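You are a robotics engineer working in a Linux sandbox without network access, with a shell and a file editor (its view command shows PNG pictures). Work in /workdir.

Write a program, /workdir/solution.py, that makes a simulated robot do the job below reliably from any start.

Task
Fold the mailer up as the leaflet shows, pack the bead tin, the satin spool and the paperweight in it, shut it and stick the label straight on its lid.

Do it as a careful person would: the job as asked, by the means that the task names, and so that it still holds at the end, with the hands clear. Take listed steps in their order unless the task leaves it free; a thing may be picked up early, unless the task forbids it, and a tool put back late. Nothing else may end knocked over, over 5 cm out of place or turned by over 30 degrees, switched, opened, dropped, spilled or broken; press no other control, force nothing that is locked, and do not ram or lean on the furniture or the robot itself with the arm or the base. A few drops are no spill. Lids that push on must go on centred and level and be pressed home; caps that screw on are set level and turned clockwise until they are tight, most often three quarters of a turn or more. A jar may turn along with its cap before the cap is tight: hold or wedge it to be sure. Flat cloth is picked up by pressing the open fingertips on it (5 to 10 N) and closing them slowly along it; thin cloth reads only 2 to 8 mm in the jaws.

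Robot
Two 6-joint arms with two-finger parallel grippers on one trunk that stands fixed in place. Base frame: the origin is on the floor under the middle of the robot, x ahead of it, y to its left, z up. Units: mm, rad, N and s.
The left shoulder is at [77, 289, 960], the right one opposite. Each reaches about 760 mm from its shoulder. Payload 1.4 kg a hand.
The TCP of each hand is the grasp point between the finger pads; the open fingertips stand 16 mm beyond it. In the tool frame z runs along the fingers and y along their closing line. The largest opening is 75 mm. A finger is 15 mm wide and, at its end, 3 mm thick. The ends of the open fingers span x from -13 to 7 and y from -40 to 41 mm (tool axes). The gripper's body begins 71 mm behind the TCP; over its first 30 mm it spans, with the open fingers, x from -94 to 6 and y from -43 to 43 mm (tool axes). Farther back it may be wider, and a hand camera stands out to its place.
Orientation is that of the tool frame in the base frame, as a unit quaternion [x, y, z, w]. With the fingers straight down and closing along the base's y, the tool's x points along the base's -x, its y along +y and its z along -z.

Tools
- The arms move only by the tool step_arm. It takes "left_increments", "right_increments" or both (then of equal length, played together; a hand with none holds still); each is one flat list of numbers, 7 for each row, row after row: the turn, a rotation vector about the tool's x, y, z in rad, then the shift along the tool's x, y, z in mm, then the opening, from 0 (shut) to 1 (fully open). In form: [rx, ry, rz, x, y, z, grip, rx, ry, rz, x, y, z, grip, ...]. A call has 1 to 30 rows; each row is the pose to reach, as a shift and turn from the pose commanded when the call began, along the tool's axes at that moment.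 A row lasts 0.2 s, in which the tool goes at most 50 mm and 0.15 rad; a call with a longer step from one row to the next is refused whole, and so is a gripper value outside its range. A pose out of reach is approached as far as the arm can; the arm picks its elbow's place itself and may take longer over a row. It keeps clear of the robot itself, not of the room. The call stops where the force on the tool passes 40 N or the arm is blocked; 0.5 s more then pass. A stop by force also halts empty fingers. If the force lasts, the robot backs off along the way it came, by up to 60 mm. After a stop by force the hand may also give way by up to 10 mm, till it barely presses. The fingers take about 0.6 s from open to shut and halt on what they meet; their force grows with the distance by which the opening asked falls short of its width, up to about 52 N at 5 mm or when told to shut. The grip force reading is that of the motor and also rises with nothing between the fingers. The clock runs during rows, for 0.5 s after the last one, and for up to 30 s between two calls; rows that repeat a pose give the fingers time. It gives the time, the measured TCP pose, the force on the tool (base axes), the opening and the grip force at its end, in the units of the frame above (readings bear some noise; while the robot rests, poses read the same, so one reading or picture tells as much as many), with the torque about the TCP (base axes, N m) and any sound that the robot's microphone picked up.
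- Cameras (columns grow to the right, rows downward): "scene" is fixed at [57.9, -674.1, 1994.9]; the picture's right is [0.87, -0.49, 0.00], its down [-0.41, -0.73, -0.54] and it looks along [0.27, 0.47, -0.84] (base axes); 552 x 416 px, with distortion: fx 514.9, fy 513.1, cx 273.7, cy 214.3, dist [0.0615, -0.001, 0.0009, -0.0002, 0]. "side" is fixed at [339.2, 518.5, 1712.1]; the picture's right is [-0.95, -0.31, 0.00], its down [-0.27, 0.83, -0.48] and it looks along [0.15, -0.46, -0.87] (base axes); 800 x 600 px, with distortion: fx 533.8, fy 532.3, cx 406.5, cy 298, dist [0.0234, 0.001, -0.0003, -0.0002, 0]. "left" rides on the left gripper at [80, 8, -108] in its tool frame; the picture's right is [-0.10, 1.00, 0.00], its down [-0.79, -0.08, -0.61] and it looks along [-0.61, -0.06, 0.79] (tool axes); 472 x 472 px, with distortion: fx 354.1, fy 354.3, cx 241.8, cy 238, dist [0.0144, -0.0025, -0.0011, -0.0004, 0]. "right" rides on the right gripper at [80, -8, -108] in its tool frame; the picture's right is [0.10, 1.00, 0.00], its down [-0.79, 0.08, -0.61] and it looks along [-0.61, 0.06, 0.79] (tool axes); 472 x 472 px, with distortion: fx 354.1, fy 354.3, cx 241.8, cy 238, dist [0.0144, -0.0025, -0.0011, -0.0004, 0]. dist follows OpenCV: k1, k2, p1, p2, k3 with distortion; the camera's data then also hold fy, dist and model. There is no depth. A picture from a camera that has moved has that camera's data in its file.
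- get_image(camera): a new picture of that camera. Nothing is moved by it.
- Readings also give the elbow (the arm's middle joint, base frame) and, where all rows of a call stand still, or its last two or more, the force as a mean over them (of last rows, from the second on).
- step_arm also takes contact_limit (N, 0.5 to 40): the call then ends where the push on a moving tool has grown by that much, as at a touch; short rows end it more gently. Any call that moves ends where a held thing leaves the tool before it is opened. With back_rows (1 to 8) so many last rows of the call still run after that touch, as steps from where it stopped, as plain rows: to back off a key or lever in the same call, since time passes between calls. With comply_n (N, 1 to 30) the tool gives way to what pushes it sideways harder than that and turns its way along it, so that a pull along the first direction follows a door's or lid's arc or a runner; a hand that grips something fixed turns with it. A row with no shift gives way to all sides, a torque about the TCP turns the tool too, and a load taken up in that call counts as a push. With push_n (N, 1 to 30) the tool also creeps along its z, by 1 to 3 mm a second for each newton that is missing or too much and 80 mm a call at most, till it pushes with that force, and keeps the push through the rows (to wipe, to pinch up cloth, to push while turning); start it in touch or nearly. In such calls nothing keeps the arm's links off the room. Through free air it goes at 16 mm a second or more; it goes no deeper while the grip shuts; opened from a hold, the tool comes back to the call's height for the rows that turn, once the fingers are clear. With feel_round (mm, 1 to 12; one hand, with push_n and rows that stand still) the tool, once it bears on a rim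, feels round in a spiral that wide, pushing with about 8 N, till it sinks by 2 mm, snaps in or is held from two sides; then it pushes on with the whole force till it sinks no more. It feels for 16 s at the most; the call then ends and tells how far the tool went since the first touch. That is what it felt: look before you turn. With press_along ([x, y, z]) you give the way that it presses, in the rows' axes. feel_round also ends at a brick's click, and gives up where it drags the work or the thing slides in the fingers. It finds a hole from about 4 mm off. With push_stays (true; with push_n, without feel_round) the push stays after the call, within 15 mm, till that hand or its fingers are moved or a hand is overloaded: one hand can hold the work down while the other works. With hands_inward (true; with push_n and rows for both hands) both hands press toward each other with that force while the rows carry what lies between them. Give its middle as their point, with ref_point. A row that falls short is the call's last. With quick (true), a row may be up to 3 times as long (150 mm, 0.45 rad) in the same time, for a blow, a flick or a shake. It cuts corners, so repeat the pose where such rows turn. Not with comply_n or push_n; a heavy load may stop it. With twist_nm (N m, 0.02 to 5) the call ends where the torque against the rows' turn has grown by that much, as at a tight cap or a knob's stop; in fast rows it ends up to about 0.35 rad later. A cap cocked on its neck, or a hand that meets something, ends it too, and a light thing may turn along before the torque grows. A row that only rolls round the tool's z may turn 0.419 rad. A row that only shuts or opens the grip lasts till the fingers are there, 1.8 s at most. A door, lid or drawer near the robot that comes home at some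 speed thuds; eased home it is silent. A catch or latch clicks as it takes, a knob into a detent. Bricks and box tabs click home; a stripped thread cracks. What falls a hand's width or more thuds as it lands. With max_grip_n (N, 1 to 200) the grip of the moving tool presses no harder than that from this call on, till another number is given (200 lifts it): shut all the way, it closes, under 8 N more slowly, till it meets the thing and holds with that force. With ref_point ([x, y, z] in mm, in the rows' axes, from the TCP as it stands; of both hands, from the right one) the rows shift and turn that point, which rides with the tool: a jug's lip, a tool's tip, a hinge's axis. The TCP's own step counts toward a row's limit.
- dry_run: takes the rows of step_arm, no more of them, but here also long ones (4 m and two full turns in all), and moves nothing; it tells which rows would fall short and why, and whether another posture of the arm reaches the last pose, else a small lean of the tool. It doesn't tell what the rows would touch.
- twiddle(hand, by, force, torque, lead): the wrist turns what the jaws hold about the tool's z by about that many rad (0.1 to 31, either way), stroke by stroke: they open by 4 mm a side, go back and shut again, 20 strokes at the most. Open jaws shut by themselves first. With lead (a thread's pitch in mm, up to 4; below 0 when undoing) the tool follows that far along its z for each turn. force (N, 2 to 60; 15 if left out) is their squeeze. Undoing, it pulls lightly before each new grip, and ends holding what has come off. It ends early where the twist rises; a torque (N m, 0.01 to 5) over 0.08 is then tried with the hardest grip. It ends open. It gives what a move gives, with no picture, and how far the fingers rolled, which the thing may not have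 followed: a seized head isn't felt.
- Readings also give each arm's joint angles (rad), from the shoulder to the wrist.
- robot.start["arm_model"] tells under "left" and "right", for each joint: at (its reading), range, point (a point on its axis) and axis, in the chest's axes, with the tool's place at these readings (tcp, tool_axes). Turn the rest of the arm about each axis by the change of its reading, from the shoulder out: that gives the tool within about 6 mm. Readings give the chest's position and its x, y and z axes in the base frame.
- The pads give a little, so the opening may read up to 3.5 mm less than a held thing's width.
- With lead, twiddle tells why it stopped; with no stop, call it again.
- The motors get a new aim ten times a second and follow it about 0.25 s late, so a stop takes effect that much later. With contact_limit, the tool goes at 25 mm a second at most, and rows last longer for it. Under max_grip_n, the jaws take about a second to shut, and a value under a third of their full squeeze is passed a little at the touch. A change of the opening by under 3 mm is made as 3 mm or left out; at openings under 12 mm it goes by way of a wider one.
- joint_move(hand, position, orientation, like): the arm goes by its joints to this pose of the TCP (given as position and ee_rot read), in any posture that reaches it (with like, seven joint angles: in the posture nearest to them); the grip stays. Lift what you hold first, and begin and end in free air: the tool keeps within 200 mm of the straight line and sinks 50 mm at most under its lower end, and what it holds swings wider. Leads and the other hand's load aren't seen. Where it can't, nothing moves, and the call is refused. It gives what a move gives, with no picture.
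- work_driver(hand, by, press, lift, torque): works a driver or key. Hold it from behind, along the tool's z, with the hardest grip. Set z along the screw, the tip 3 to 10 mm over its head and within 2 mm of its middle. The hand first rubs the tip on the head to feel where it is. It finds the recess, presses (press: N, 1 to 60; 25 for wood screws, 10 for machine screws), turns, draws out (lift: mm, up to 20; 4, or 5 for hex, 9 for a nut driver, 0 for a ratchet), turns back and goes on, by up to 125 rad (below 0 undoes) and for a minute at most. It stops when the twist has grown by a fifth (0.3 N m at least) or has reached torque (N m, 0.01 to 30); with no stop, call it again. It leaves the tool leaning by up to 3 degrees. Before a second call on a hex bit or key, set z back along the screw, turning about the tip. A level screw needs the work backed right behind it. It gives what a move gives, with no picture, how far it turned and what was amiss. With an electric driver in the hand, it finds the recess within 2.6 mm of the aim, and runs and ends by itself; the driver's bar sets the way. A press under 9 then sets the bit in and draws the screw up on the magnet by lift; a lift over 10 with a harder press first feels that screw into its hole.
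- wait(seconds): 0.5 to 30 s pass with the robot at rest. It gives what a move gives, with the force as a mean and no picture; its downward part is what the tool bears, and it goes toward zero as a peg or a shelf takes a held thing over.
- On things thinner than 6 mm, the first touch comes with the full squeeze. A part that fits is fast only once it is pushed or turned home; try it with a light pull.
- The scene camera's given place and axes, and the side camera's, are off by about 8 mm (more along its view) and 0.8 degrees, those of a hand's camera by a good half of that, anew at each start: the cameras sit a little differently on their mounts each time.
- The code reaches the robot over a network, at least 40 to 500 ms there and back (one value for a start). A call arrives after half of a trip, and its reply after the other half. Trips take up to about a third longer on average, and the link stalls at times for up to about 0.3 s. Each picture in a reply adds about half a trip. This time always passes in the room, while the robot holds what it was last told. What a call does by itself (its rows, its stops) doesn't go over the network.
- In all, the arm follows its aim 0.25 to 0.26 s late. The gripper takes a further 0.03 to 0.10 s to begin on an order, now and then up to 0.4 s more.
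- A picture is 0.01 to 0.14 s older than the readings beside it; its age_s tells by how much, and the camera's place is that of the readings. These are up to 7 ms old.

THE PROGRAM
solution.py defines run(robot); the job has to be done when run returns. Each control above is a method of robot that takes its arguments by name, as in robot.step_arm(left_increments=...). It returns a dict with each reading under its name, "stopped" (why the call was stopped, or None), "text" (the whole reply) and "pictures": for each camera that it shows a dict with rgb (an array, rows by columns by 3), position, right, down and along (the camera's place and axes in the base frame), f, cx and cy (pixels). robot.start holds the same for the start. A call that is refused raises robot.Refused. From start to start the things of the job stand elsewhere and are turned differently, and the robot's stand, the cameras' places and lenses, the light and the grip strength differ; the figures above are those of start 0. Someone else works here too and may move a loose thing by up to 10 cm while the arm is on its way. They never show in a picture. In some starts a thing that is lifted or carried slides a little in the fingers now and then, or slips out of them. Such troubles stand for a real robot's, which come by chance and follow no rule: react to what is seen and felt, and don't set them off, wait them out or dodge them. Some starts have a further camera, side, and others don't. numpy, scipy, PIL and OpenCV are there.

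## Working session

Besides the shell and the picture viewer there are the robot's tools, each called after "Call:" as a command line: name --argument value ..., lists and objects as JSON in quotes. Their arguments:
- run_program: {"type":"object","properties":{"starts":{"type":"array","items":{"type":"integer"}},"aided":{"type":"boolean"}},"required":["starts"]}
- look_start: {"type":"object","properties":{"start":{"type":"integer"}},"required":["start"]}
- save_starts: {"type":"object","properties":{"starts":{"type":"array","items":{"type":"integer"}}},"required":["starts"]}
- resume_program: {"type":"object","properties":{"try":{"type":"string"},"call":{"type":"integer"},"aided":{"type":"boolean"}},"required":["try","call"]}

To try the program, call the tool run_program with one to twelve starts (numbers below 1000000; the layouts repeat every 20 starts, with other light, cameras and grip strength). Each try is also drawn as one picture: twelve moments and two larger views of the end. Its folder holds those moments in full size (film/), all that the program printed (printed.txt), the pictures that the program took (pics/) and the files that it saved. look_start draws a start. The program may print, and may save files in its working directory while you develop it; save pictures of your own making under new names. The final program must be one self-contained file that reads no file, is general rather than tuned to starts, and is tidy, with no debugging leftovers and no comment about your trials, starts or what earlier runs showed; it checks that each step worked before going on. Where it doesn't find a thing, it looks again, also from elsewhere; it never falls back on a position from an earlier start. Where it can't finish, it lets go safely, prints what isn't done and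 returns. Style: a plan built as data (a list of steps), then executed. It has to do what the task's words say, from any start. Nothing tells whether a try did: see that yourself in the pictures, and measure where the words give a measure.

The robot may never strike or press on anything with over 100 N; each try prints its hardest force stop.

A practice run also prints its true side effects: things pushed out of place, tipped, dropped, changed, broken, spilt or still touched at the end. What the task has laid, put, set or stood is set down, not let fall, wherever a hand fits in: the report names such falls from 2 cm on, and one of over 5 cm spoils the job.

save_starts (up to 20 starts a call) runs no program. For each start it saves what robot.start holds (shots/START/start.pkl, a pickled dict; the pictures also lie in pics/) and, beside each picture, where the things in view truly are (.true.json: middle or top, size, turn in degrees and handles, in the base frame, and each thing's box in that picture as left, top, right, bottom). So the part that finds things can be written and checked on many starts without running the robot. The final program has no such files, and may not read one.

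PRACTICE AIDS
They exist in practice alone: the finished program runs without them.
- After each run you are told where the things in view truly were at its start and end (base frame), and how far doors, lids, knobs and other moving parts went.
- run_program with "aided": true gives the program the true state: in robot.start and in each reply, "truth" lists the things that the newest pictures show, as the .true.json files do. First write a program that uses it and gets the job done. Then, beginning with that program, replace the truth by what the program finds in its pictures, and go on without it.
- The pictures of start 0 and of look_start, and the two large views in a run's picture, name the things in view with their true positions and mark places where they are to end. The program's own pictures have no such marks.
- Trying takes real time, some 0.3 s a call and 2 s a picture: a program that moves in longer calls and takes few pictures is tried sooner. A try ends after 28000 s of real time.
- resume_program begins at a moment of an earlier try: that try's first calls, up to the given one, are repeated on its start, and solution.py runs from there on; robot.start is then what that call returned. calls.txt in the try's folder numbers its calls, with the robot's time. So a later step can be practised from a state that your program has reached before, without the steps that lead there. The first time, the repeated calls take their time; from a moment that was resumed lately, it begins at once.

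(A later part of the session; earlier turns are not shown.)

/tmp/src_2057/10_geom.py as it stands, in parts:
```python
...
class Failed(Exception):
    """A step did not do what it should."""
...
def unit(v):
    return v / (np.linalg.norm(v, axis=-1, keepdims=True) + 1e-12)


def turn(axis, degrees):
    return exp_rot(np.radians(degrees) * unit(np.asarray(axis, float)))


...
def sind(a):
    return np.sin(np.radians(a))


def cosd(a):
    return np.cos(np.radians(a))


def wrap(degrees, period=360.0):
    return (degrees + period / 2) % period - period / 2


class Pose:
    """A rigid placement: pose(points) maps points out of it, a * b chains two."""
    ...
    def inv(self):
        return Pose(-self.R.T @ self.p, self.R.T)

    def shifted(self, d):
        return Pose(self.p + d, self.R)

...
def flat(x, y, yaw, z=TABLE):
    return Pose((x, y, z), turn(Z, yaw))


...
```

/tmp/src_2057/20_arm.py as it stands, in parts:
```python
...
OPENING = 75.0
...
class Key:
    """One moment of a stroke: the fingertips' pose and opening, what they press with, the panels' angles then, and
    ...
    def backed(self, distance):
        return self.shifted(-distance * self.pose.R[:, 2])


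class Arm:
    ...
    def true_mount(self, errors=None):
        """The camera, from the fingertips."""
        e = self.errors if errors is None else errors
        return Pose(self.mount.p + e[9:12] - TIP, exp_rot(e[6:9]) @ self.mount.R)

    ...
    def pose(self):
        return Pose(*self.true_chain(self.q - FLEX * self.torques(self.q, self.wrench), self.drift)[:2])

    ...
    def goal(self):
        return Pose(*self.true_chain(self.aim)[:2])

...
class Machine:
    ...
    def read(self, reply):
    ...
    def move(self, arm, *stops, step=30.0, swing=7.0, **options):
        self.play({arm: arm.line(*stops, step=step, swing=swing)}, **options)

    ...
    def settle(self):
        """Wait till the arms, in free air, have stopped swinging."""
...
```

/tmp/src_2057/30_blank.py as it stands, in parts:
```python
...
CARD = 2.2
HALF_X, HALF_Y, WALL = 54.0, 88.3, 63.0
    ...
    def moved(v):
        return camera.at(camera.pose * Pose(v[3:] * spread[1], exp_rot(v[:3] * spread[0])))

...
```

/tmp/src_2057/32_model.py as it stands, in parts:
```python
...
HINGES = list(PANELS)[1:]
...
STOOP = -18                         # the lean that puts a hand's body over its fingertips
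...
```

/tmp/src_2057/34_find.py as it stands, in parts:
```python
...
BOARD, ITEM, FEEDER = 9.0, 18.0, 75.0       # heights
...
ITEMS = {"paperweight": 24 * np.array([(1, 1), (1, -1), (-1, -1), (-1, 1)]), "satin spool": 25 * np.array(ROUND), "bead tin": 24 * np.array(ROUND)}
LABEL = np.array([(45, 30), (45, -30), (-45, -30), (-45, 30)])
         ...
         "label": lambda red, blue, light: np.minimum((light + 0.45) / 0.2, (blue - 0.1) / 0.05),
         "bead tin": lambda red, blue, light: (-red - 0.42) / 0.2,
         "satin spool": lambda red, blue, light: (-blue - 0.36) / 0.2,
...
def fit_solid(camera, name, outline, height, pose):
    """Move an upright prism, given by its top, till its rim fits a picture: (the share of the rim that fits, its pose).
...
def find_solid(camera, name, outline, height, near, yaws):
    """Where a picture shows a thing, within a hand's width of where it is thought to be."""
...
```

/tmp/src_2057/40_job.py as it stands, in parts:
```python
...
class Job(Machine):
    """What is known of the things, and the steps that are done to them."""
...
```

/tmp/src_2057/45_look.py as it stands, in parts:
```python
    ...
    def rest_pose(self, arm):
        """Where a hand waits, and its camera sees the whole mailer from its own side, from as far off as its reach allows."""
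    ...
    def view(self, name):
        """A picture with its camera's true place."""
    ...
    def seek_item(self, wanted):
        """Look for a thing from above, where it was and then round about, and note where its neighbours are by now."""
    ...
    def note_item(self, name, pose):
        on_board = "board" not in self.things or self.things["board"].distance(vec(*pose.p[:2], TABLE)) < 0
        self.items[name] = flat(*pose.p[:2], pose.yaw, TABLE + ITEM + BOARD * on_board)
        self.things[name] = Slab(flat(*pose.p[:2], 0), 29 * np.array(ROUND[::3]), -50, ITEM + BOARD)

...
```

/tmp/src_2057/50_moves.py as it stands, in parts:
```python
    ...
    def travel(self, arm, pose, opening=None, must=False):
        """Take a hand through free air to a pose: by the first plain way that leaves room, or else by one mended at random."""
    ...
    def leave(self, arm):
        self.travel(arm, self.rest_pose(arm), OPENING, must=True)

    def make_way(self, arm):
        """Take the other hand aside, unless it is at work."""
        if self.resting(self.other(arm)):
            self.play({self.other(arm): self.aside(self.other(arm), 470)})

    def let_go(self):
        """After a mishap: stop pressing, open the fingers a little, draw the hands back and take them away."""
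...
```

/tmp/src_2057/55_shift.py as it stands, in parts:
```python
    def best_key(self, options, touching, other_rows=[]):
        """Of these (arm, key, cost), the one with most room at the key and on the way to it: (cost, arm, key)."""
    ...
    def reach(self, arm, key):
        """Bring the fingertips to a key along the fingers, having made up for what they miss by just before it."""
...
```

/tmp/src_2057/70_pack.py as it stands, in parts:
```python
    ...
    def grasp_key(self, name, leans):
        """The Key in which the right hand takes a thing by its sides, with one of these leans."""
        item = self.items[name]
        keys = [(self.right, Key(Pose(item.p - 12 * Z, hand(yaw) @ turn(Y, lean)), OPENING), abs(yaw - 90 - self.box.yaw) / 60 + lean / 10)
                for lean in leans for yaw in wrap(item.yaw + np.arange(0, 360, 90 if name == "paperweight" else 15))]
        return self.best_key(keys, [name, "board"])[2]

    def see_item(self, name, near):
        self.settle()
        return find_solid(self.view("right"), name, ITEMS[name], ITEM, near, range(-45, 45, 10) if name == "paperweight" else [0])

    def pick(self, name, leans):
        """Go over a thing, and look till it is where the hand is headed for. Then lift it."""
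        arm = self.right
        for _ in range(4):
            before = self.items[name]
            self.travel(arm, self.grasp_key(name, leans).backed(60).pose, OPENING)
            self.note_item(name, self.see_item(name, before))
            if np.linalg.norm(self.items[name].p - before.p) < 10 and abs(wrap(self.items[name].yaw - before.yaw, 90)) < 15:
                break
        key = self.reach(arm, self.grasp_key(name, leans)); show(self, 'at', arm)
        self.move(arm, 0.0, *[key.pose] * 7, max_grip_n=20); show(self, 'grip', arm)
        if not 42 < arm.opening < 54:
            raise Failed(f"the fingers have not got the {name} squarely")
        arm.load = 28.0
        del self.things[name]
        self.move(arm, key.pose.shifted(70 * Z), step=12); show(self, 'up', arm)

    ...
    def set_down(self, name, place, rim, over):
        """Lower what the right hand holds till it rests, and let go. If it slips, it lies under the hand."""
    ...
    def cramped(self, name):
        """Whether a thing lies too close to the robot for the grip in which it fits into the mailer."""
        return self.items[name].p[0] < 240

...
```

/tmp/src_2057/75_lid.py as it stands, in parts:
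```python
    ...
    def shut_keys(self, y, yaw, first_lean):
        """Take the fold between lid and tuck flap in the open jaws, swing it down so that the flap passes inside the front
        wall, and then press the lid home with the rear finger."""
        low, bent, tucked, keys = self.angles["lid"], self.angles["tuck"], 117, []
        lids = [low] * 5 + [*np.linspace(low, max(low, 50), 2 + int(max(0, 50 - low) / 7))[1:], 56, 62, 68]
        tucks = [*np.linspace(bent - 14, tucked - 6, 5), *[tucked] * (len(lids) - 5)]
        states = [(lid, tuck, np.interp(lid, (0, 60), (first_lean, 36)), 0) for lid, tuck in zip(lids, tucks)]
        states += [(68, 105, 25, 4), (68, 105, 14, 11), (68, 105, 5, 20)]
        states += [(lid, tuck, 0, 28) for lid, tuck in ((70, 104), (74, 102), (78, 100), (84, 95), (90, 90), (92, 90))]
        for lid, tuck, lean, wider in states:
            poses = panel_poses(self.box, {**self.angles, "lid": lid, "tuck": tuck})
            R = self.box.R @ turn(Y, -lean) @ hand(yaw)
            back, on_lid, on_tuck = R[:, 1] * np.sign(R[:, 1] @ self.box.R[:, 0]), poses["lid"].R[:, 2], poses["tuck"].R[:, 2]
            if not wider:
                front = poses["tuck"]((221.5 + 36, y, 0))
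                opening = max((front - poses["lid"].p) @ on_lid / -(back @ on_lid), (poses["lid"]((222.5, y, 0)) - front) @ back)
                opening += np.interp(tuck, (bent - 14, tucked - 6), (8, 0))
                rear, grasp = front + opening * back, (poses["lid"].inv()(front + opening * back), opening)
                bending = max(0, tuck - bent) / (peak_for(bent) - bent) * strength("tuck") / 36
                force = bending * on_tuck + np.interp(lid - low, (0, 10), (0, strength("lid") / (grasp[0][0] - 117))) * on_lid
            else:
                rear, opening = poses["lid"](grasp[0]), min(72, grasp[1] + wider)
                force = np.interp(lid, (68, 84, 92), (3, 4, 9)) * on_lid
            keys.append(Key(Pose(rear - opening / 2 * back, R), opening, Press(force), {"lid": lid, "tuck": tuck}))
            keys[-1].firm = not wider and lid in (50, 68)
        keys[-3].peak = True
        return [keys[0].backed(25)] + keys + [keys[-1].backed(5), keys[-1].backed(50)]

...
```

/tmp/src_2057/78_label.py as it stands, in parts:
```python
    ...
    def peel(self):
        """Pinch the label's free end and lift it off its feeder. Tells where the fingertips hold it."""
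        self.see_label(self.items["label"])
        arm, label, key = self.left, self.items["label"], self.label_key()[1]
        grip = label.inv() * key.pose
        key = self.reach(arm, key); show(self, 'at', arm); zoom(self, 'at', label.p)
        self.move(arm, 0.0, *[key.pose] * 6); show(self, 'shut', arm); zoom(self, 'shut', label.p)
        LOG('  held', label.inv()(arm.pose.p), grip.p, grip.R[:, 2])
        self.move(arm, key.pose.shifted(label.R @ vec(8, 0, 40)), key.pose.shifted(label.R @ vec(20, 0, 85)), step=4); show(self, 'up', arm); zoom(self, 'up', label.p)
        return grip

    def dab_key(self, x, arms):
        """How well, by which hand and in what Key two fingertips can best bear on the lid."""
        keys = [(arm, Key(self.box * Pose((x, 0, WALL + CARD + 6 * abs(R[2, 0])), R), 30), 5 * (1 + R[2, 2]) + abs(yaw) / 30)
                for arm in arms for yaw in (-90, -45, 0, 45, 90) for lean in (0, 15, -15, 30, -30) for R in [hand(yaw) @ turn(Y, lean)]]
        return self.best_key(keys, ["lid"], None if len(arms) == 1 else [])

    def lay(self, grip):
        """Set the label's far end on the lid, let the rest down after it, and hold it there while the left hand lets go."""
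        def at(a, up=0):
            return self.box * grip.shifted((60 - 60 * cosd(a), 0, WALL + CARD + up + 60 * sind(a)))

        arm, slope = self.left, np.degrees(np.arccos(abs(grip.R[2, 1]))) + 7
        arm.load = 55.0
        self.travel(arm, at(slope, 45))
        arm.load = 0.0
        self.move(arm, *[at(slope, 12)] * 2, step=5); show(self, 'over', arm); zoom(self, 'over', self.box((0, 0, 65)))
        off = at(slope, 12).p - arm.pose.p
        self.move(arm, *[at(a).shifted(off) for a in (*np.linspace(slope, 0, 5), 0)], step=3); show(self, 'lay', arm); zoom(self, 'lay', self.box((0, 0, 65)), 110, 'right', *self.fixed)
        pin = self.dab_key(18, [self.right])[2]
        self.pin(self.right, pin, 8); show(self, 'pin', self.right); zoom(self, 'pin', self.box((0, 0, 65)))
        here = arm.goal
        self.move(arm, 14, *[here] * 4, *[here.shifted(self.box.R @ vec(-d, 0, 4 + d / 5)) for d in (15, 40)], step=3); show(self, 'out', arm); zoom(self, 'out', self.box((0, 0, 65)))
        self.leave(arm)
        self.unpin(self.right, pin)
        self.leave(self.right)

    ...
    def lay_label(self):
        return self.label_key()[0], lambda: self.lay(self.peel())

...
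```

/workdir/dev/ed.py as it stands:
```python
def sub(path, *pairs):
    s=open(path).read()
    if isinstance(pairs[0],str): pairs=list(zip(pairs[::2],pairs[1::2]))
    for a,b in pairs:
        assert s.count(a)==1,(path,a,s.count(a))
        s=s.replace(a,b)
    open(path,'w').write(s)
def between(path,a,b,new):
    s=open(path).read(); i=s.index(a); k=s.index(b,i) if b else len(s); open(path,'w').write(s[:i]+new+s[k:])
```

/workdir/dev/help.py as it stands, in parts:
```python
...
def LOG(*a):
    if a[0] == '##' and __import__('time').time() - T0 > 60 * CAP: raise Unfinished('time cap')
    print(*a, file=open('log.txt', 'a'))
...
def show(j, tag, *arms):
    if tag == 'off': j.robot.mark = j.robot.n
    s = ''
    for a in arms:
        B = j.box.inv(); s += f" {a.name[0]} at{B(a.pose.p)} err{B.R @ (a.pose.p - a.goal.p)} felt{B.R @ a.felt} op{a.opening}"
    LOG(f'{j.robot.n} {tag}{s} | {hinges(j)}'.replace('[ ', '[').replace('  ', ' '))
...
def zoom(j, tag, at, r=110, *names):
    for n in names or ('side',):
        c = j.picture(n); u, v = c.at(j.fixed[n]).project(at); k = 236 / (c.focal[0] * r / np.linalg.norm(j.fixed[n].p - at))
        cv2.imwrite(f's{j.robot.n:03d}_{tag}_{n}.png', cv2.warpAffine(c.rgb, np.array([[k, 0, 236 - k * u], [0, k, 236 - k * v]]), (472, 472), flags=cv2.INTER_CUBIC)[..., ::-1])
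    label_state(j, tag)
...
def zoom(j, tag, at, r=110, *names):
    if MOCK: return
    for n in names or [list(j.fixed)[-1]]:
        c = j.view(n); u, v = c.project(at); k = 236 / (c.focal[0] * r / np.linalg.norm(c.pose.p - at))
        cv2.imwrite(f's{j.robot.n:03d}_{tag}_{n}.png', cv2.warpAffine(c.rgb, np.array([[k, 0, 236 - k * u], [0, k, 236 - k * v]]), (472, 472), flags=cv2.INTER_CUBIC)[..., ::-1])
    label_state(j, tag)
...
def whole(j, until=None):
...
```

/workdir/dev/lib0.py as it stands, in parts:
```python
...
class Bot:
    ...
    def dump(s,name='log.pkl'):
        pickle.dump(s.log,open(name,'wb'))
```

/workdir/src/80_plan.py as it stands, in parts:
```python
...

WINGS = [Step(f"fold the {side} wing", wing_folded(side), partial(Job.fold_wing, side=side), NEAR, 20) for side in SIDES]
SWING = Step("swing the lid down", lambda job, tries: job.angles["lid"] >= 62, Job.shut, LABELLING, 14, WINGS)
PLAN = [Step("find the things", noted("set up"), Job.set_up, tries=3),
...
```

View /tmp/a.png

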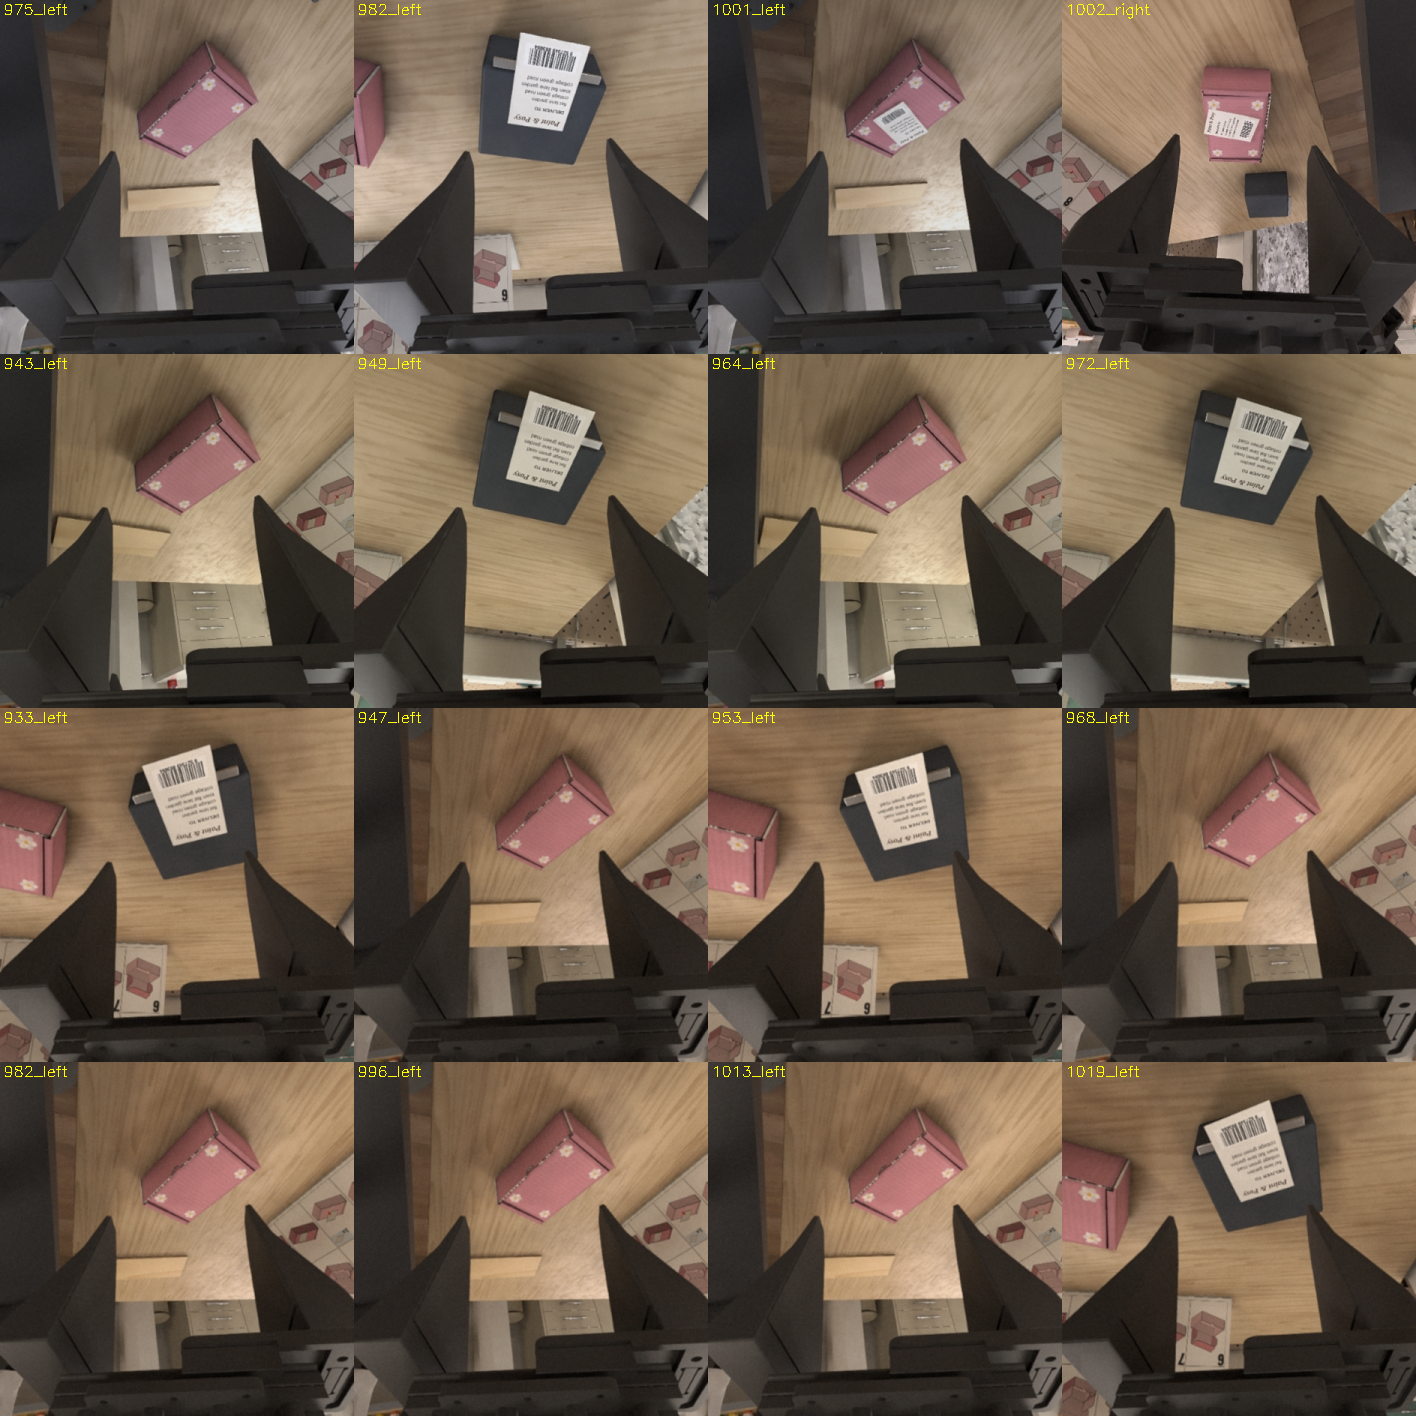

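```bash
cd /workdir; grep -n "def steps" -A26 src/15_cam.py; sed -n 1,78p src/50_moves.py; grep -n "def best_key" -A16 src/*.py; cat dev/e1.py build.sh; sed -n 83,140p dev/help.py; cat dev/final.py | head -50
```

```text
73:    def steps(self, image, points, along, outward, reach, shade=None):
74-        """Seek the step down in an image, or any step in a second one, across each projected edge point: (height, pixel, normal)."""
75-        uv = self.project(points)
76-        tangent = unit(self.project(points + 0.5 * along) - uv)
77-        normal = np.c_[-tangent[:, 1], tangent[:, 0]]
78-        normal *= np.sign(((self.project(points + outward) - uv) * normal).sum(axis=1))[:, None]
79-        t = np.arange(-reach - 1.5, reach + 1.6, 0.5)
80-        grid = (uv[:, None] + t[:, None] * normal[:, None])[..., ::-1].transpose(2, 0, 1)
81-        value, hidden = map_coordinates(image, grid, order=1), map_coordinates(self.free, grid, order=0) == 0
82-        step = value[:, :-6] - value[:, 6:]
83-        if shade is not None:
84-            light = map_coordinates(shade, grid, order=1)
85-            step = (step + 0.6 * np.abs(light[:, :-6] - light[:, 6:])) * (value[:, :-6] > 0.2)
86-        step, t = np.where(hidden[:, :-6] | hidden[:, 6:], 0, step), t[3:-3]
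87-        best = np.argmax(step * (1 - 0.3 * np.abs(t) / reach), axis=1)
88-        peak = step[np.arange(len(best)), best]
89-        weight = np.clip(step - 0.6 * peak[:, None], 0, None) * (np.abs(t - t[best, None]) < 3)
90-        offset = (weight * t).sum(axis=1) / (weight.sum(axis=1) + 1e-9)
91-        return peak, uv + offset[:, None] * normal, normal

    # ------------------------------------------------------------ moving about

    def other(self, arm):
        return self.right if arm is self.left else self.left

    def room(self, arm, rows, angles=None, touching=(), other_rows=None, finger=0, slack=6):
        """For each thing, the room round an arm in each of these rows. The fingers, or one, may meet the touching panels."""
        centres, radii = balls = arm_balls(arm, rows)
        free = hand_balls(arm.side)[:FINGER_BALLS, 4] * finger >= 0
        room = {name: (thing.distance(centres) - radii)[:, FINGER_BALLS * (name in touching):].min(axis=1) for name, thing in self.things.items()}
        room["table"] = (centres[..., 2] - radii - TABLE)[:, FINGER_BALLS:].min(axis=1)
        tips = centres[:, :6]
        room["table's edge"] = np.where(tips[..., 2] < TABLE + 20, self.edge.inv()(tips)[..., 0], 1000).min(axis=1)
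        for name, pose in panel_poses(self.box, {**self.angles, **(angles or {})}).items():
            behind = 50 * (name.replace("lid wing", "back ear") in set(touching) - {name})     # an ear is pushed past its wing
            gaps = Slab(pose, PANELS[name][3], -behind, CARD).distance(centres) - radii
            gaps[:, :FINGER_BALLS] += slack + 1000 * free * (name in touching)
            room[name] = gaps.min(axis=1)
        sent = arm_balls(arm, rows, sent=True)
        room["stand"] = (PLINTH.distance(sent[0]) - radii).min(axis=1)
        room["trunk"] = (TRUNK.distance(sent[0]) - radii)[:, :-10].min(axis=1)
        if other_rows != []:
            other = self.other(arm)
            other_rows = other_rows or [(other.aim, other.grip, other.wrench)]
            theirs, theirs_sent = arm_balls(other, other_rows), arm_balls(other, other_rows, sent=True)
            room["other arm"] = np.min([gap(balls, theirs), gap(sent, theirs) + 4, gap(balls, theirs_sent) + 4, gap(sent, theirs_sent) + 4], axis=0)
        return room

    def clearance(self, arm, rows, **options):
        """The least room round an arm along these rows, and what it is to."""
        return min((gaps.min(), name) for name, gaps in self.room(arm, rows, **options).items())

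    def lack(self, arm, stops, opening):
        """How much room a way through these joint readings lacks. It should have that of its ends, and more away from them."""
        rows = arm.sweep_joints(*stops, opening=opening, pace=0.028)
        tips, lacks = arm.chain(np.array([row[0] for row in rows]))[0], {}
        away = [0.1 * np.linalg.norm(tips - tips[end], axis=1) for end in (0, -1)]
        for name, gaps in self.room(arm, rows).items():
            lacks[name] = np.maximum(0, np.minimum(np.minimum(gaps[0] + away[0], gaps[-1] + away[1]), 18) - gaps)
        worst = max(lacks, key=lambda name: lacks[name].max())
        return lacks[worst].max() + 0.02 * np.sum(list(lacks.values())), worst

    def travel(self, arm, pose, opening=None, must=False):
        """Take a hand through free air to a pose: by the first plain way that leaves room, or else by one mended at random."""
        def aside(p, back, up, *level):
            return p.shifted(vec(*level or (0, 0), up) - back * p.R[:, 2])

        here, rng, shifts = arm.goal, np.random.default_rng(0), [(0, 60), (70, 0), (50, 80), (0, 150)]
        shifts += list(rng.uniform((0, 0, -70, -90), (80, 110, 60, 90), (14, 4)))
        q, joints = arm.posture([pose] + [aside(p, *shift) for p in (here, pose) for shift in shifts])
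        if joints[0] < 0.04:
            q[0] = arm.nearest(pose, q[0])
        goal, (outs, ins) = q[0], np.split(np.where(joints[1:, None] > 0.05, q[1:], np.repeat([arm.aim, q[0]], len(shifts), axis=0)), 2)
        ways = [(arm.aim, goal)] + [way for out, back in zip(outs, ins) for way in ((out, goal), (arm.aim, back), (out, back))]
        best = (np.inf,)
        for i in range(220):
            if i < len(ways):
                way = np.linspace(*ways[i], 3)
            else:
                way = best[2] + rng.normal(0, rng.choice((0.05, 0.12, 0.3)), (3, 6)) * vec(0.6, 0.6, 0.6, 1, 1, 1.5) * (rng.random((3, 1)) < 0.6)
                way = np.clip(way, *(arm.limits + (0.08, -0.08)).T)
            best = min(best, (*self.lack(arm, [*way, goal], opening), way), key=lambda b: b[0])
            if best[0] < 2.5 + i / 60:
                break
        if best[0] > 2.5: LOG('   travel', arm.name, round(best[0]), best[1], i)
        if best[0] > 14 and not must:
            raise Failed(f"the {arm.name} hand finds no way past the {best[1]}")
        self.play({arm: arm.sweep_joints(*best[2], goal, opening=opening)})

    def leave(self, arm):
        self.travel(arm, self.rest_pose(arm), OPENING, must=True)

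    def make_way(self, arm):
        """Take the other hand aside, unless it is at work."""
        if self.resting(self.other(arm)):
            self.play({self.other(arm): self.aside(self.other(arm), 470)})

src/55_shift.py:2:    def best_key(self, options, touching, other_rows=[]):
src/55_shift.py-3-        """Of these (arm, key, cost), the one with most room at the key and on the way to it: (cost, arm, key)."""
src/55_shift.py-4-        best = (np.inf,)
src/55_shift.py-5-        for arm in self.arms:
src/55_shift.py-6-            mine = [(key, cost) for a, key, cost in options if a is arm]
src/55_shift.py-7-            if mine:
src/55_shift.py-8-                rows, joints = self.key_rows(arm, [key.backed(up) for up in (0, 45) for key, _ in mine])
src/55_shift.py-9-                room = np.min([100 * joints, *self.room(arm, rows, None, touching, other_rows).values()], axis=0).reshape(2, -1).min(axis=0)
src/55_shift.py-10-                costs = 18 - np.minimum(room, 18) + [cost for _, cost in mine]
src/55_shift.py-11-                best = min(best, (costs.min(), arm, mine[costs.argmin()][0]), key=lambda b: b[0])
src/55_shift.py-12-        LOG('  best_key', round(best[0], 1), best[1].name, (self.box.inv() * best[2].pose).p, (self.box.inv() * best[2].pose).R.T.ravel())
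src/55_shift.py-13-        return best
src/55_shift.py-14-
src/55_shift.py-15-    def reach(self, arm, key):
src/55_shift.py-16-        """Bring the fingertips to a key along the fingers, having made up for what they miss by just before it."""
src/55_shift.py-17-        self.make_way(arm)
src/55_shift.py-18-        self.travel(arm, key.backed(45).pose, key.opening)

def experiment(j):
    whole(j)
#!/bin/bash
# build.sh exp.py [run checkpoint] : library + dev helpers + experiment
cd /workdir; cat src/[0-8]*.py dev/help.py "$1" > solution.py
if [ -n "$2" ]; then python3 - "$2" "$3" >> solution.py <<'P'
import sys,pickle,base64,zlib,glob
f=glob.glob(f'runs/{sys.argv[1]}*/ck_{sys.argv[2]}.pkl');assert len(f)==1,f
b=open(f[0],'rb').read();print('\nRESUME =',repr(base64.b64encode(zlib.compress(b))))
print('resume',f[0].split('/')[1],'call',pickle.loads(b)['n'],file=sys.stderr)
P
fi
python3 -m py_compile solution.py
    return out
def run(robot):
    j = begin(robot)
    try:
        experiment(j)
    except Exception:
        LOG(traceback.format_exc()[-900:]); print('EXC')
def tru(j, name):
    return j.robot.truth['mailer ' + name]['now']
def sync(j):
    """box pose from the truth (the model's frame is off the true one by a fixed pose)"""
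    m = j.robot.truth['mailer']; T = flat(*m['centre'][:2], m['yaw'] + 90)
    if not hasattr(j, 'off'): j.off = j.box * T.inv()
    j.box = j.off * T
    for n, t in j.robot.truth.items():
        if 'now' in t and t['seen'] >= j.robot.mark: j.angles[n[7:].replace(' flap', '').replace('lid tuck','tuck')] = t['now']
def slide_to(j, x, y, yaw):
    for _ in range(3):
        sync(j); T = j.off * flat(x, y, yaw); D = j.box.inv() * T
        if np.linalg.norm(D.p) < 12 and abs(D.yaw) < 4: break
        j.slide(T)
        if MOCK: break
    sync(j)
MOCK = False
LAYOUTS = [([473, 375, -3], [479, -275, -8]), ([316, 414, -6], [378, -198, 14]), ([380, 499, 4], [388, -188, 157]), ([433, 442, -23], [382, -226, 15]), ([407, 473, -7], [390, -173, 14]), ([422, 376, -17], [450, -258, 9]), ([467, 346, -11], [420, -302, 3]), ([371, 490, 2], [297, -200, -4]), ([314, 480, -26], [359, -187, -12]), ([464, 511, -30], [463, -103, 0]), ([373, 363, 13], [370, -294, 8]), ([374, 392, -7], [361, -253, 2]), ([413, 430, 10], [455, -244, 155]), ([498, 459, -29], [474, -177, 18]), ([408, 413, -17], [398, -209, 16]), ([474, 324, 5], [427, -343, 0]), ([389, 331, 23], [328, -302, 4]), ([381, 425, 34], [303, -222, -16]), ([432, 378, -24], [430, -289, 3]), ([338, 528, -5], [374, -119, 7])]
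def true_things(j, n):
    f, b = LAYOUTS[n % 20]; off = getattr(j, 'off', Pose())
    j.things = dict(feeder=block(off * flat(*f), 62, 62, 76), board=block(off * flat(*b), 130, 60, 28))
def pname(n): return n[7:].replace(' flap', '')
def sync(j):
    m = j.robot.truth['mailer']; T = flat(*m['centre'][:2], m['yaw'] + 90)
    if not hasattr(j, 'off'): j.off = j.box * T.inv()
    j.box = j.off * T
    seen = {pname(n): t for n, t in j.robot.truth.items() if 'now' in t and t['seen'] >= j.robot.mark}
    for n, t in seen.items(): j.angles[n] = t['now']
    def up(n): return [] if n == 'floor' else [n] + up(PANELS[n][0])
    miss = sorted({p for n in seen for p in up(n)} - set(seen))
    if miss:
        def f(v):
            P = panel_poses(T, {**j.angles, **dict(zip(miss, v))}); out = [(v - [j.angles[k] for k in miss]) * .05]
            for n, t in seen.items():
                o = np.array(PANELS[n][3]); out.append(P[n]((*(o.min(0) + o.max(0)) / 2, 1.1)) - t['centre'])
            return np.concatenate(out)
        j.angles.update(zip(miss, least_squares(f, [j.angles[k] for k in miss], loss='soft_l1').x))
    LOG('  state', ' '.join(''.join(SHORT.get(w, w) for w in n.split()) + f"={a:.0f}" + '?' * (n not in seen) for n, a in j.angles.items() if abs(a) > 3))
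def S(j,tag,ck=False,**mock):
    snap(j,tag); sync(j)
    if MOCK: j.angles.update({k.replace('_',' '):v for k,v in mock.items()})
    if ck: ckpt(j,tag)
DEEP=False
def adopt(j, n):
    j.robot.n = n
    if not MOCK: j.read(j.robot.start)
    for a in j.arms:
        if not MOCK: a.sent, a.aim, a.grip = a.tcp, a.q.copy(), a.opening / 75
        a.wrench = np.zeros(6)

def true_items(j):
# builds the clean solution from src/
import re,glob,ast,builtins,sys
s=''.join(open(f).read() for f in sorted(glob.glob('/workdir/src/[0-9]*.py')))
s=s.replace('''        for arm in self.arms:
            if np.abs(arm.q - arm.aim).max() > 0.012: LOG('  off aim', arm.name, (arm.q - arm.aim) * 1000)
''','')
out=[]
for l in s.split('\n'):
    t=l.strip()
    if t.startswith(('LOG(','P = self.box.inv() * keys[best]')) or re.match(r'if .*: LOG\(',t): continue
    l=re.split(r'; (?:show|zoom|LOG|items_in_box)\(|; \(i // 2 % PARTS',l)[0]
    out.append(l)
s='\n'.join(out)
for a,b in eval(open('/workdir/dev/final_subs.py').read()):
    assert s.count(a)==1,(a,s.count(a))
    s=s.replace(a,b)
assert not re.search(r'\b(LOG|show|zoom|PARTS|solid_error|items_in_box)\b *[\(%]',s)
open(sys.argv[1] if len(sys.argv)>1 else '/workdir/solution.py','w').write(s)
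tree=ast.parse(s)
names=[n for n in ast.walk(tree) if isinstance(n,ast.Name)]
top={n.id for n in names if isinstance(n.ctx,ast.Store)}|{n.name for n in ast.walk(tree) if isinstance(n,(ast.FunctionDef,ast.ClassDef))}|{a.arg for a in ast.walk(tree) if isinstance(a,ast.arg)}
imports={(a.asname or a.name) for n in ast.walk(tree) if isinstance(n,(ast.Import,ast.ImportFrom)) for a in n.names}
top|=imports|{h.name for h in ast.walk(tree) if isinstance(h,ast.ExceptHandler)}
print('undefined',{n.id for n in names if n.id not in top and not hasattr(builtins,n.id)})
used={n.id for n in names if isinstance(n.ctx,ast.Load)}|{n.attr for n in ast.walk(tree) if isinstance(n,ast.Attribute) and isinstance(n.ctx,ast.Load)}
print('unused',[n for n in imports|{n.name for n in ast.walk(tree) if isinstance(n,(ast.FunctionDef,ast.ClassDef))}|{t.id for n in tree.body if isinstance(n,ast.Assign) for t in ast.walk(n) if isinstance(t,ast.Name) and isinstance(t.ctx,ast.Store)}|{n.attr for n in ast.walk(tree) if isinstance(n,ast.Attribute) and isinstance(n.ctx,ast.Store)} if n not in used and not n.startswith('__')])
for f in ast.walk(tree):
    if isinstance(f,ast.FunctionDef):
        N=[n for n in ast.walk(f) if isinstance(n,ast.Name)]
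        u={n.id for n in N if isinstance(n.ctx,ast.Store)}|{a.arg for a in f.args.args}
        u-={n.id for n in N if isinstance(n.ctx,ast.Load)}|{'_','self'}
        if u: print('unused in',f.name,u)
print(len(s.split('\n')),'lines; longest',max(map(len,s.split('\n'))), sum(len(l)>150 for l in s.split('\n')),'over 150')
```

```bash
cd /workdir; cat > /tmp/p.py <<'E'
exec(open('dev/ed.py').read())
between('src/70_pack.py','    def see_item(self, name, near):','        self.move(arm, 0.0, *[key.pose] * 7','''    def still_there(self, name, within):
        """Look at a thing from close by, note where it is, and tell whether that is where it was."""
        before, yaws = self.items[name], range(-45, 45, 10) if name == "paperweight" else [0]
        self.settle()
        self.note_item(name, find_solid(self.view("right"), name, ITEMS[name], ITEM, before, yaws)); LOG('  moved', self.items[name].p - before.p)
        return np.linalg.norm(self.items[name].p - before.p) < within and abs(wrap(self.items[name].yaw - before.yaw, 90)) < 15

    def straddle(self, name, leans):
        """Go over a thing and then down round it, and look each time that it has not been moved. Tells the hand's Key."""
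        for tries in range(6):
            self.travel(self.right, self.grasp_key(name, leans).backed(60).pose, OPENING)
            if self.still_there(name, 10):
                key = self.reach(self.right, self.grasp_key(name, leans)); show(self, 'at', self.right)
                if self.still_there(name, 7 + tries):
                    return key
                self.move(self.right, key.backed(60).pose, step=10)
        raise Failed(f"the {name} does not stay in its place")

    def pick(self, name, leans):
        arm, key = self.right, self.straddle(name, leans)
''')
sub('src/78_label.py','''    def dab_key(self, x, arms):''','''    def check_grip(self, grip):
        """Show the label, which stands straight out from the fingers, to the right hand's camera. Tells where they truly hold it."""
        arm, bend = self.left, Pose((-15, 0, 0), turn(Y, np.degrees(np.arccos(abs(grip.R[2, 1]))))) * Pose((15, 0, 0))
        eye = (self.rest_pose(self.right) * self.right.true_mount()).p
        labels = [Pose(self.box.p + (x, 40, 150), turn(Z, yaw) @ turn(Y, tilt))
                  for x in (-20, 20) for yaw in range(-100, -19, 10) for tilt in (-10, 0, 10)]
        keys = [(arm, Key(label * grip, 0), 80 * (1 - (label * bend).R[:, 2] @ unit(eye - label.p))) for label in labels]
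        self.travel(arm, self.best_key(keys, [])[2].pose)
        self.leave(self.right)
        self.settle()
        camera, expected = self.view("right"), arm.pose * grip.inv() * bend
        seeds = product((0, 10), (-8, 0, 8), (-12, 0, 12))
        share, seen = max((fit_solid(camera, "held label", LABEL, 0, expected * flat(*seed, 0)) for seed in seeds), key=lambda fit: fit[0])
        LOG('  in hand', round(share, 2), (expected.inv() * seen).p, round((expected.inv() * seen).yaw, 1), 'facing', expected.R[:, 2] @ unit(eye - expected.p)); pickle.dump((camera.__dict__, expected.p, expected.R), open(f'held_{self.robot.n}.pkl', 'wb'))
        self.make_way(arm)
        return bend * seen.inv() * arm.pose if share > 0.5 else grip

    def dab_key(self, x, arms):''',
'''        arm.load = 55.0
        self.travel(arm, at(slope, 45))''','''        self.travel(arm, at(slope, 45))''',
'''show(self, 'up', arm); zoom(self, 'up', label.p)
''','''show(self, 'up', arm); zoom(self, 'up', label.p)
        arm.load = 55.0
''',
'self.lay(self.peel())','self.lay(self.check_grip(self.peel()))')
sub('src/34_find.py','''         "bead tin": lambda red''','''         "held label": lambda red, blue, light: np.minimum((light + 0.7) / 0.2, (blue - red - 0.2) / 0.1),
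         "bead tin": lambda red''')
sub('src/75_lid.py','''        low, bent, tucked, keys = self.angles["lid"], self.angles["tuck"], 117, []
        lids = [low] * 5 + [*np.linspace(low, max(low, 50), 2 + int(max(0, 50 - low) / 7))[1:], 56, 62, 68]
''','''        low, tucked, keys = min(self.angles["lid"], 66), 117, []
        bent = self.angles["tuck"] if low < 55 else 102
        lids = [low] * 5 + [*np.linspace(low, max(low, 50), 2 + int(max(0, 50 - low) / 7))[1:], *np.maximum(low, (56, 62, 68))]
''')
sub('src/80_plan.py','''WINGS = [''','''def swung(job, tries):
    """A lid that stays ajar when pressed has its tuck flap on the front wall's rim, and has to be swung again."""
    return job.angles["lid"] >= (62 if tries > job.tries["press the lid home"] else 74)


WINGS = [''','lambda job, tries: job.angles["lid"] >= 62, Job.shut','swung, Job.shut')
E
python3 /tmp/p.py; sed -n 30,66p dev/help.py; grep -n "def whole" -A16 dev/help.py; grep -n "def zoom" -A16 dev/help.py; grep -n "load" src/20_arm.py src/32_model.py; cat dev/final_subs.py | head -30; sed -n 1,40p src/70_pack.py
```

```text
    if isinstance(o, Slab): return ('__slab', _plain(vars(o)))
    if isinstance(o, dict): return {k: _plain(v) for k, v in o.items() if not isinstance(k, Arm)}
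    if isinstance(o, list): return [_plain(v) for v in o]
    return o
def _rich(o):
    if isinstance(o, tuple) and len(o) == 2 and isinstance(o[0], str) and o[0] == '__slab':
        b = Slab.__new__(Slab); vars(b).update(_rich(o[1])); return b
    if isinstance(o, tuple) and len(o) == 3 and isinstance(o[0], str) and o[0] == '__pose': return Pose(o[1], o[2])
    if isinstance(o, dict): return {k: _rich(v) for k, v in o.items()}
    if isinstance(o, list): return [_rich(v) for v in o]
    return o
def state(j):
    return dict(n=j.robot.n, job=_plain({k: v for k, v in vars(j).items() if k not in ('robot', 'reply', 'left', 'right', 'arms')}), arms=[_plain(vars(a)) for a in j.arms])
def ckpt(j, name):
    pickle.dump(state(j), open(f'ck_{name}.pkl', 'wb')); LOG('== ckpt', name, 'call', j.robot.n, 't', j.reply['t'])
def load_state(j, S):
    j.arms = []
    for d in S['arms']:
        a = Arm.__new__(Arm); a.wrench = np.zeros(6); a.load = 0.0; vars(a).update(_rich(d)); a.limits[2, 0] = .3; j.arms.append(a)
    j.angles = dict.fromkeys(PANELS, 0.0); j.things = {}; j.down = 0; j.clicks = 0
    j.left, j.right = j.arms; vars(j).update(_rich(S['job']))
def begin(robot):
    if RESUME is None:
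        j = Job(Proxy(robot)); j.resumed = False; return j
    S = pickle.loads(zlib.decompress(base64.b64decode(RESUME)))
    j = Job.__new__(Job); j.robot = Proxy(robot, S['n']); load_state(j, S); j.resumed = True
    j.reply = robot.start if 't' in robot.start else {'t': 0}
    return j
SHORT = {'left': 'L', 'right': 'R', 'front': 'f', 'back': 'b', 'wall': 'w', 'ear': 'e', 'outer': 'o', 'inner': 'i', 'top': 't', 'lid': 'lid', 'wing': 'wg'}
def hinges(j):
    T = j.robot.truth
    if 'mailer' not in T: return ''
    m = T['mailer']
    return "M%.0f,%.0f,%.0f" % tuple(m['centre']) + f" {m['yaw']+90:.0f} t{m['tilt']} " + ' '.join(''.join(SHORT.get(w, w) for w in n.split()[1:]) + f"={t['now']:.1f}" for n, t in T.items() if 'now' in t and n in j.robot.fresh and changed(n, t['now']))
_was = {}
def changed(n, v):
    if abs(v - _was.get(n, 0)) < .9: return False
221:def whole(j, until=None):
222-    global JOB
223-    JOB = j
224-    j.stage = getattr(j, 'stage', 0); j.tries = Counter(j.tries)
225-    if j.resumed: j.cameras = j.views()
226-    for j.stage in range(j.stage, len(PLAN)):
227-        if PLAN[j.stage].name == until: break
228-        try: j.work([PLAN[j.stage]])
229-        except (Unfinished, Failed) as e:
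230-            LOG('STOP', e); print('STOP', e); j.let_go(); return
231-    LOG('END cpu', round(__import__('time').process_time())); print('END', sum(j.tries.values()), 'tries', j.reply['t'])
147:def zoom(j, tag, at, r=110, *names):
148-    for n in names or ('side',):
149-        c = j.picture(n); u, v = c.at(j.fixed[n]).project(at); k = 236 / (c.focal[0] * r / np.linalg.norm(j.fixed[n].p - at))
150-        cv2.imwrite(f's{j.robot.n:03d}_{tag}_{n}.png', cv2.warpAffine(c.rgb, np.array([[k, 0, 236 - k * u], [0, k, 236 - k * v]]), (472, 472), flags=cv2.INTER_CUBIC)[..., ::-1])
151-    label_state(j, tag)
152-def label_state(j, tag):
153-    if not MOCK and 'label' in j.robot.fresh:
154-        t = j.robot.truth['label']; LOG('  label', tag, {k: v for k, v in t.items() if k not in ('name', 'box', 'seen')}, 'in box', j.box.inv()(j.off(t['centre'])), round(t['yaw'] + 90 + j.off.yaw - j.box.yaw, 1))
155-def look(j, arm, target, d, pitch, yaw):
156-    R = hand(yaw) @ turn(Y, pitch); M = arm.true_mount()
157-    j.travel(arm, Pose(np.array(target, float) - R @ (M.p + d * M.R[:, 2]), R), 75); j.settle()
158-
159-# ---- final-architecture helpers
160-JOB = None
161-PARTS = 4
162-def solid_error(name, pose):
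163-    T = JOB.robot.truth if JOB else {}
--
214:def zoom(j, tag, at, r=110, *names):
215-    if MOCK: return
216-    for n in names or [list(j.fixed)[-1]]:
217-        c = j.view(n); u, v = c.project(at); k = 236 / (c.focal[0] * r / np.linalg.norm(c.pose.p - at))
218-        cv2.imwrite(f's{j.robot.n:03d}_{tag}_{n}.png', cv2.warpAffine(c.rgb, np.array([[k, 0, 236 - k * u], [0, k, 236 - k * v]]), (472, 472), flags=cv2.INTER_CUBIC)[..., ::-1])
219-    label_state(j, tag)
220-ZOOM = False
221-def whole(j, until=None):
222-    global JOB
223-    JOB = j
224-    j.stage = getattr(j, 'stage', 0); j.tries = Counter(j.tries)
225-    if j.resumed: j.cameras = j.views()
226-    for j.stage in range(j.stage, len(PLAN)):
227-        if PLAN[j.stage].name == until: break
228-        try: j.work([PLAN[j.stage]])
229-        except (Unfinished, Failed) as e:
230-            LOG('STOP', e); print('STOP', e); j.let_go(); return
src/20_arm.py:73:        self.load = 0.0                     # the radius of what the fingers carry
src/20_arm.py:92:        load = np.zeros(q.shape)
src/20_arm.py:95:            load[..., :last] += mass * (arm[..., 0] * axes[..., :last, 1] - arm[..., 1] * axes[..., :last, 0]) / 1000
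src/20_arm.py:96:        p, R, points, axes = self.chain(q + e[:6] + load * np.r_[0, e[18:22], 0] - drift * BACKLASH)
src/32_model.py:117:    links = [tip - R @ vec(0, 0, 5 if arm.load else 100), wrist, joints[:, 4], joints[:, 4] + 0.8 * (joints[:, 4] - wrist),
src/32_model.py:121:    return centres, np.r_[balls[:, 3], arm.load, 32, 32, 42, 34, np.full(10, 40.0)]
[('score, self.box = spot(cameras, "mailer", TABLE, np.array(half + [(x, -y) for x, y in half[::-1]]), range(-60, 61, 2), 20,\n                                   lambda', '_, self.box = spot(cameras, "mailer", TABLE, np.array(half + [(x, -y) for x, y in half[::-1]]), range(-60, 61, 2), 20,\n                               lambda'),
 ('score, feeder = spot(', '_, feeder = spot(')]

    # ------------------------------------------------------------ packing

    def grasp_key(self, name, leans):
        """The Key in which the right hand takes a thing by its sides, with one of these leans."""
        item = self.items[name]
        keys = [(self.right, Key(Pose(item.p - 12 * Z, hand(yaw) @ turn(Y, lean)), OPENING), abs(yaw - 90 - self.box.yaw) / 60 + lean / 10)
                for lean in leans for yaw in wrap(item.yaw + np.arange(0, 360, 90 if name == "paperweight" else 15))]
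        return self.best_key(keys, [name, "board"])[2]

    def still_there(self, name, within):
        """Look at a thing from close by, note where it is, and tell whether that is where it was."""
        before, yaws = self.items[name], range(-45, 45, 10) if name == "paperweight" else [0]
        self.settle()
        self.note_item(name, find_solid(self.view("right"), name, ITEMS[name], ITEM, before, yaws)); LOG('  moved', self.items[name].p - before.p)
        return np.linalg.norm(self.items[name].p - before.p) < within and abs(wrap(self.items[name].yaw - before.yaw, 90)) < 15

    def straddle(self, name, leans):
        """Go over a thing and then down round it, and look each time that it has not been moved. Tells the hand's Key."""
        for tries in range(6):
            self.travel(self.right, self.grasp_key(name, leans).backed(60).pose, OPENING)
            if self.still_there(name, 10):
                key = self.reach(self.right, self.grasp_key(name, leans)); show(self, 'at', self.right)
                if self.still_there(name, 7 + tries):
                    return key
                self.move(self.right, key.backed(60).pose, step=10)
        raise Failed(f"the {name} does not stay in its place")

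    def pick(self, name, leans):
        arm, key = self.right, self.straddle(name, leans)
        self.move(arm, 0.0, *[key.pose] * 7, max_grip_n=20); show(self, 'grip', arm)
        if not 42 < arm.opening < 54:
            raise Failed(f"the fingers have not got the {name} squarely")
        arm.load = 28.0
        del self.things[name]
        self.move(arm, key.pose.shifted(70 * Z), step=12); show(self, 'up', arm)

    def in_mailer(self, points):
        return np.all(np.abs(self.box.inv()(points)[..., :2]) < (HALF_X, HALF_Y), axis=-1)
```

```bash
cd /workdir; sed -n 162,213p dev/help.py | cut -c1-200; cat > dev/e2.py <<'E'

def experiment(j):
    whole(j, "start the back wall")
    m = j.robot.truth['mailer']; j.off = j.box * flat(*m['centre'][:2], m['yaw'] + 90).inv()
    j.box = flat(385, 100, -25)
    j.angles.update({n: 90.0 for n in HINGES})
    arm = j.left
    try:
        grip = j.peel()
        wrong = Pose((-15, 0, 0), turn(Y, np.degrees(np.arccos(abs(grip.R[2, 1]))))) * Pose((15, 0, 0))
        wrong = wrong * flat(0, 4, 10, 0) * wrong.inv() * grip
        new = j.check_grip(wrong)
        for tag, g in (('plain', grip), ('checked', new)):
            slope = np.degrees(np.arccos(abs(g.R[2, 1]))) + 7
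            j.travel(arm, j.box * g.shifted((60 - 60 * cosd(slope), 0, WALL + CARD + 45 + 60 * sind(slope)))); j.settle()
            zoom(j, tag, j.box((0, 0, 120)), 110, 'right', *j.fixed); LOG('  want', (g.inv() * Pose((0, 0, 0))).p, 'off', j.box.inv()(arm.pose.p) - j.box.inv()(arm.goal.p), 'x', 45 - 45 * cosd(slope) + 0)
        j.travel(arm, j.rest_pose(arm), must=True)
    except Failed as e:
        LOG('!! label', e); j.let_go()
    for name in ("satin spool", "paperweight", "bead tin"):
        try:
            j.seek_item(name)
            j.pick(name, (12, 20, 28) if j.cramped(name) else [STOOP])
            place = j.right.goal.shifted(-70 * Z)
            j.set_down(name, place, place.shifted(30 * Z), place.shifted(70 * Z))
            j.note_item(name, j.items[name])
        except Failed as e:
            LOG('!! ', name, e); j.let_go()
    import resource; LOG('rss', resource.getrusage(resource.RUSAGE_SELF).ru_maxrss / 1024)
E
./build.sh dev/e2.py
```

```text
def solid_error(name, pose):
    T = JOB.robot.truth if JOB else {}
    if name not in T or not hasattr(JOB, 'off'): return ''
    t = T[name]; P = JOB.off.inv() * pose
    return 'err', P.p[:2] - t['centre'][:2], round(wrap(P.yaw - t['yaw'], 90), 1)
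def true_state(j):
    k = copy.copy(j); k.angles = dict(j.angles); sync(k); j.off = k.off
    return k.box, k.angles
TRUST = False
SEE = getattr(Job, 'estimate', None)
def nm(n): return ''.join(SHORT.get(w, w) for w in n.split())
def dev_estimate(j, cameras):
    aided = 'mailer' in j.robot.truth
    j.looks = getattr(j, 'looks', 0) + 1
    D = dict(prior=state(j), cams=[(n, j.robot.n - len(cameras) + 1 + i, c.pose.p, c.pose.R) for i, (n, c) in enumerate(zip(('left', 'right', *j.fixed), cameras))])
    if aided:
        mark = j.robot.n - len(cameras) + 1; m = j.robot.truth['mailer']; box = j.off * flat(*m['centre'][:2], m['yaw'] + 90)
        T = {pname(n): t['now'] for n, t in j.robot.truth.items() if 'now' in t and t['seen'] >= mark}
        D.update(box=(box.p, box.R), angles={**j.angles, **T}, truth=j.robot.truth, mark=mark)
    if not MOCK:
        pickle.dump(D, open(f'look_{j.looks:02d}.pkl', 'wb')); SEE(j, cameras)
    else: mock_effects(j)
    LOG('  state', ' '.join(f"{nm(n)}={a:.0f}" for n, a in j.angles.items() if abs(a) > 3))
    if aided:
        d = box.inv() * j.box; odd = [f"{nm(n)}!{a:.0f}" for n, a in T.items() if abs(j.angles[n] - a) > (3.5 if n in ('front wall', 'back wall') else 7) and not ('top' in n or 'inner' in n)]
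        for s in SIDES:
            a, b = T.get(s + ' wall top'), T.get(s + ' inner wall')
            if a is not None and b is not None and (abs(a + b - j.rolled(s)) > 12 or a + b > 150 and a < 78): odd.append(f"{nm(s)}roll!{a:.0f}+{b:.0f}")
        if np.linalg.norm(d.p[:2]) > 4 or abs(d.yaw) > 2: odd.append(f"box!{d.p[0]:.0f},{d.p[1]:.0f},{d.yaw:.0f}")
        if m['tilt'] > 3: odd.append(f"tilt{m['tilt']}")
        if odd: LOG('  seen', *odd)
    LOG(f'  look {j.looks} call {j.robot.n} box', j.box.p[:2], round(j.box.yaw), 'cpu', round(__import__('time').process_time()), __import__('time').strftime('%M:%S'))
    st = j.stirred; j.stirred = set(); pickle.dump(state(j), open(f'ck_{j.looks}.pkl', 'wb')); j.stirred = st
Job.estimate = dev_estimate
def mock_effects(j):
    A = j.angles
    for n in A: A[n] = np.float64(A[n]) + (.01 if n != 'floor' else 0)
    for n in j.stirred - {'floor'}:
        if n in ('front wall', 'back wall') and A[n] > 80: A[n] = 90
        if 'ear' in n and A[n] < 60 and j.stirred & {'front wall', 'back wall'}: A[n] = 0
        if 'ear' in n and A[n] > 60: A[n] = 86
    for w, e in (('back', -24), ('front', -12)):
        for s in SIDES:
            if w + ' wall' in j.stirred and A[w + ' wall'] > 80 and A[f'{s} {w} ear'] < 20: A[f'{s} {w} ear'] = e
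    if 'lid' in j.stirred and A['lid'] < 80: A['lid'] = 0
_find_blank = Job.find_blank
def dev_find_blank(j):
    out = _find_blank(j)
    if 'mailer' in j.robot.truth:
        m = j.robot.truth['mailer']; j.off = j.box * flat(*m['centre'][:2], m['yaw'] + 90).inv(); LOG(' off', j.off(m['centre']) - m['centre'], round(j.off.yaw, 1))
    return out
Job.find_blank = dev_find_blank
```

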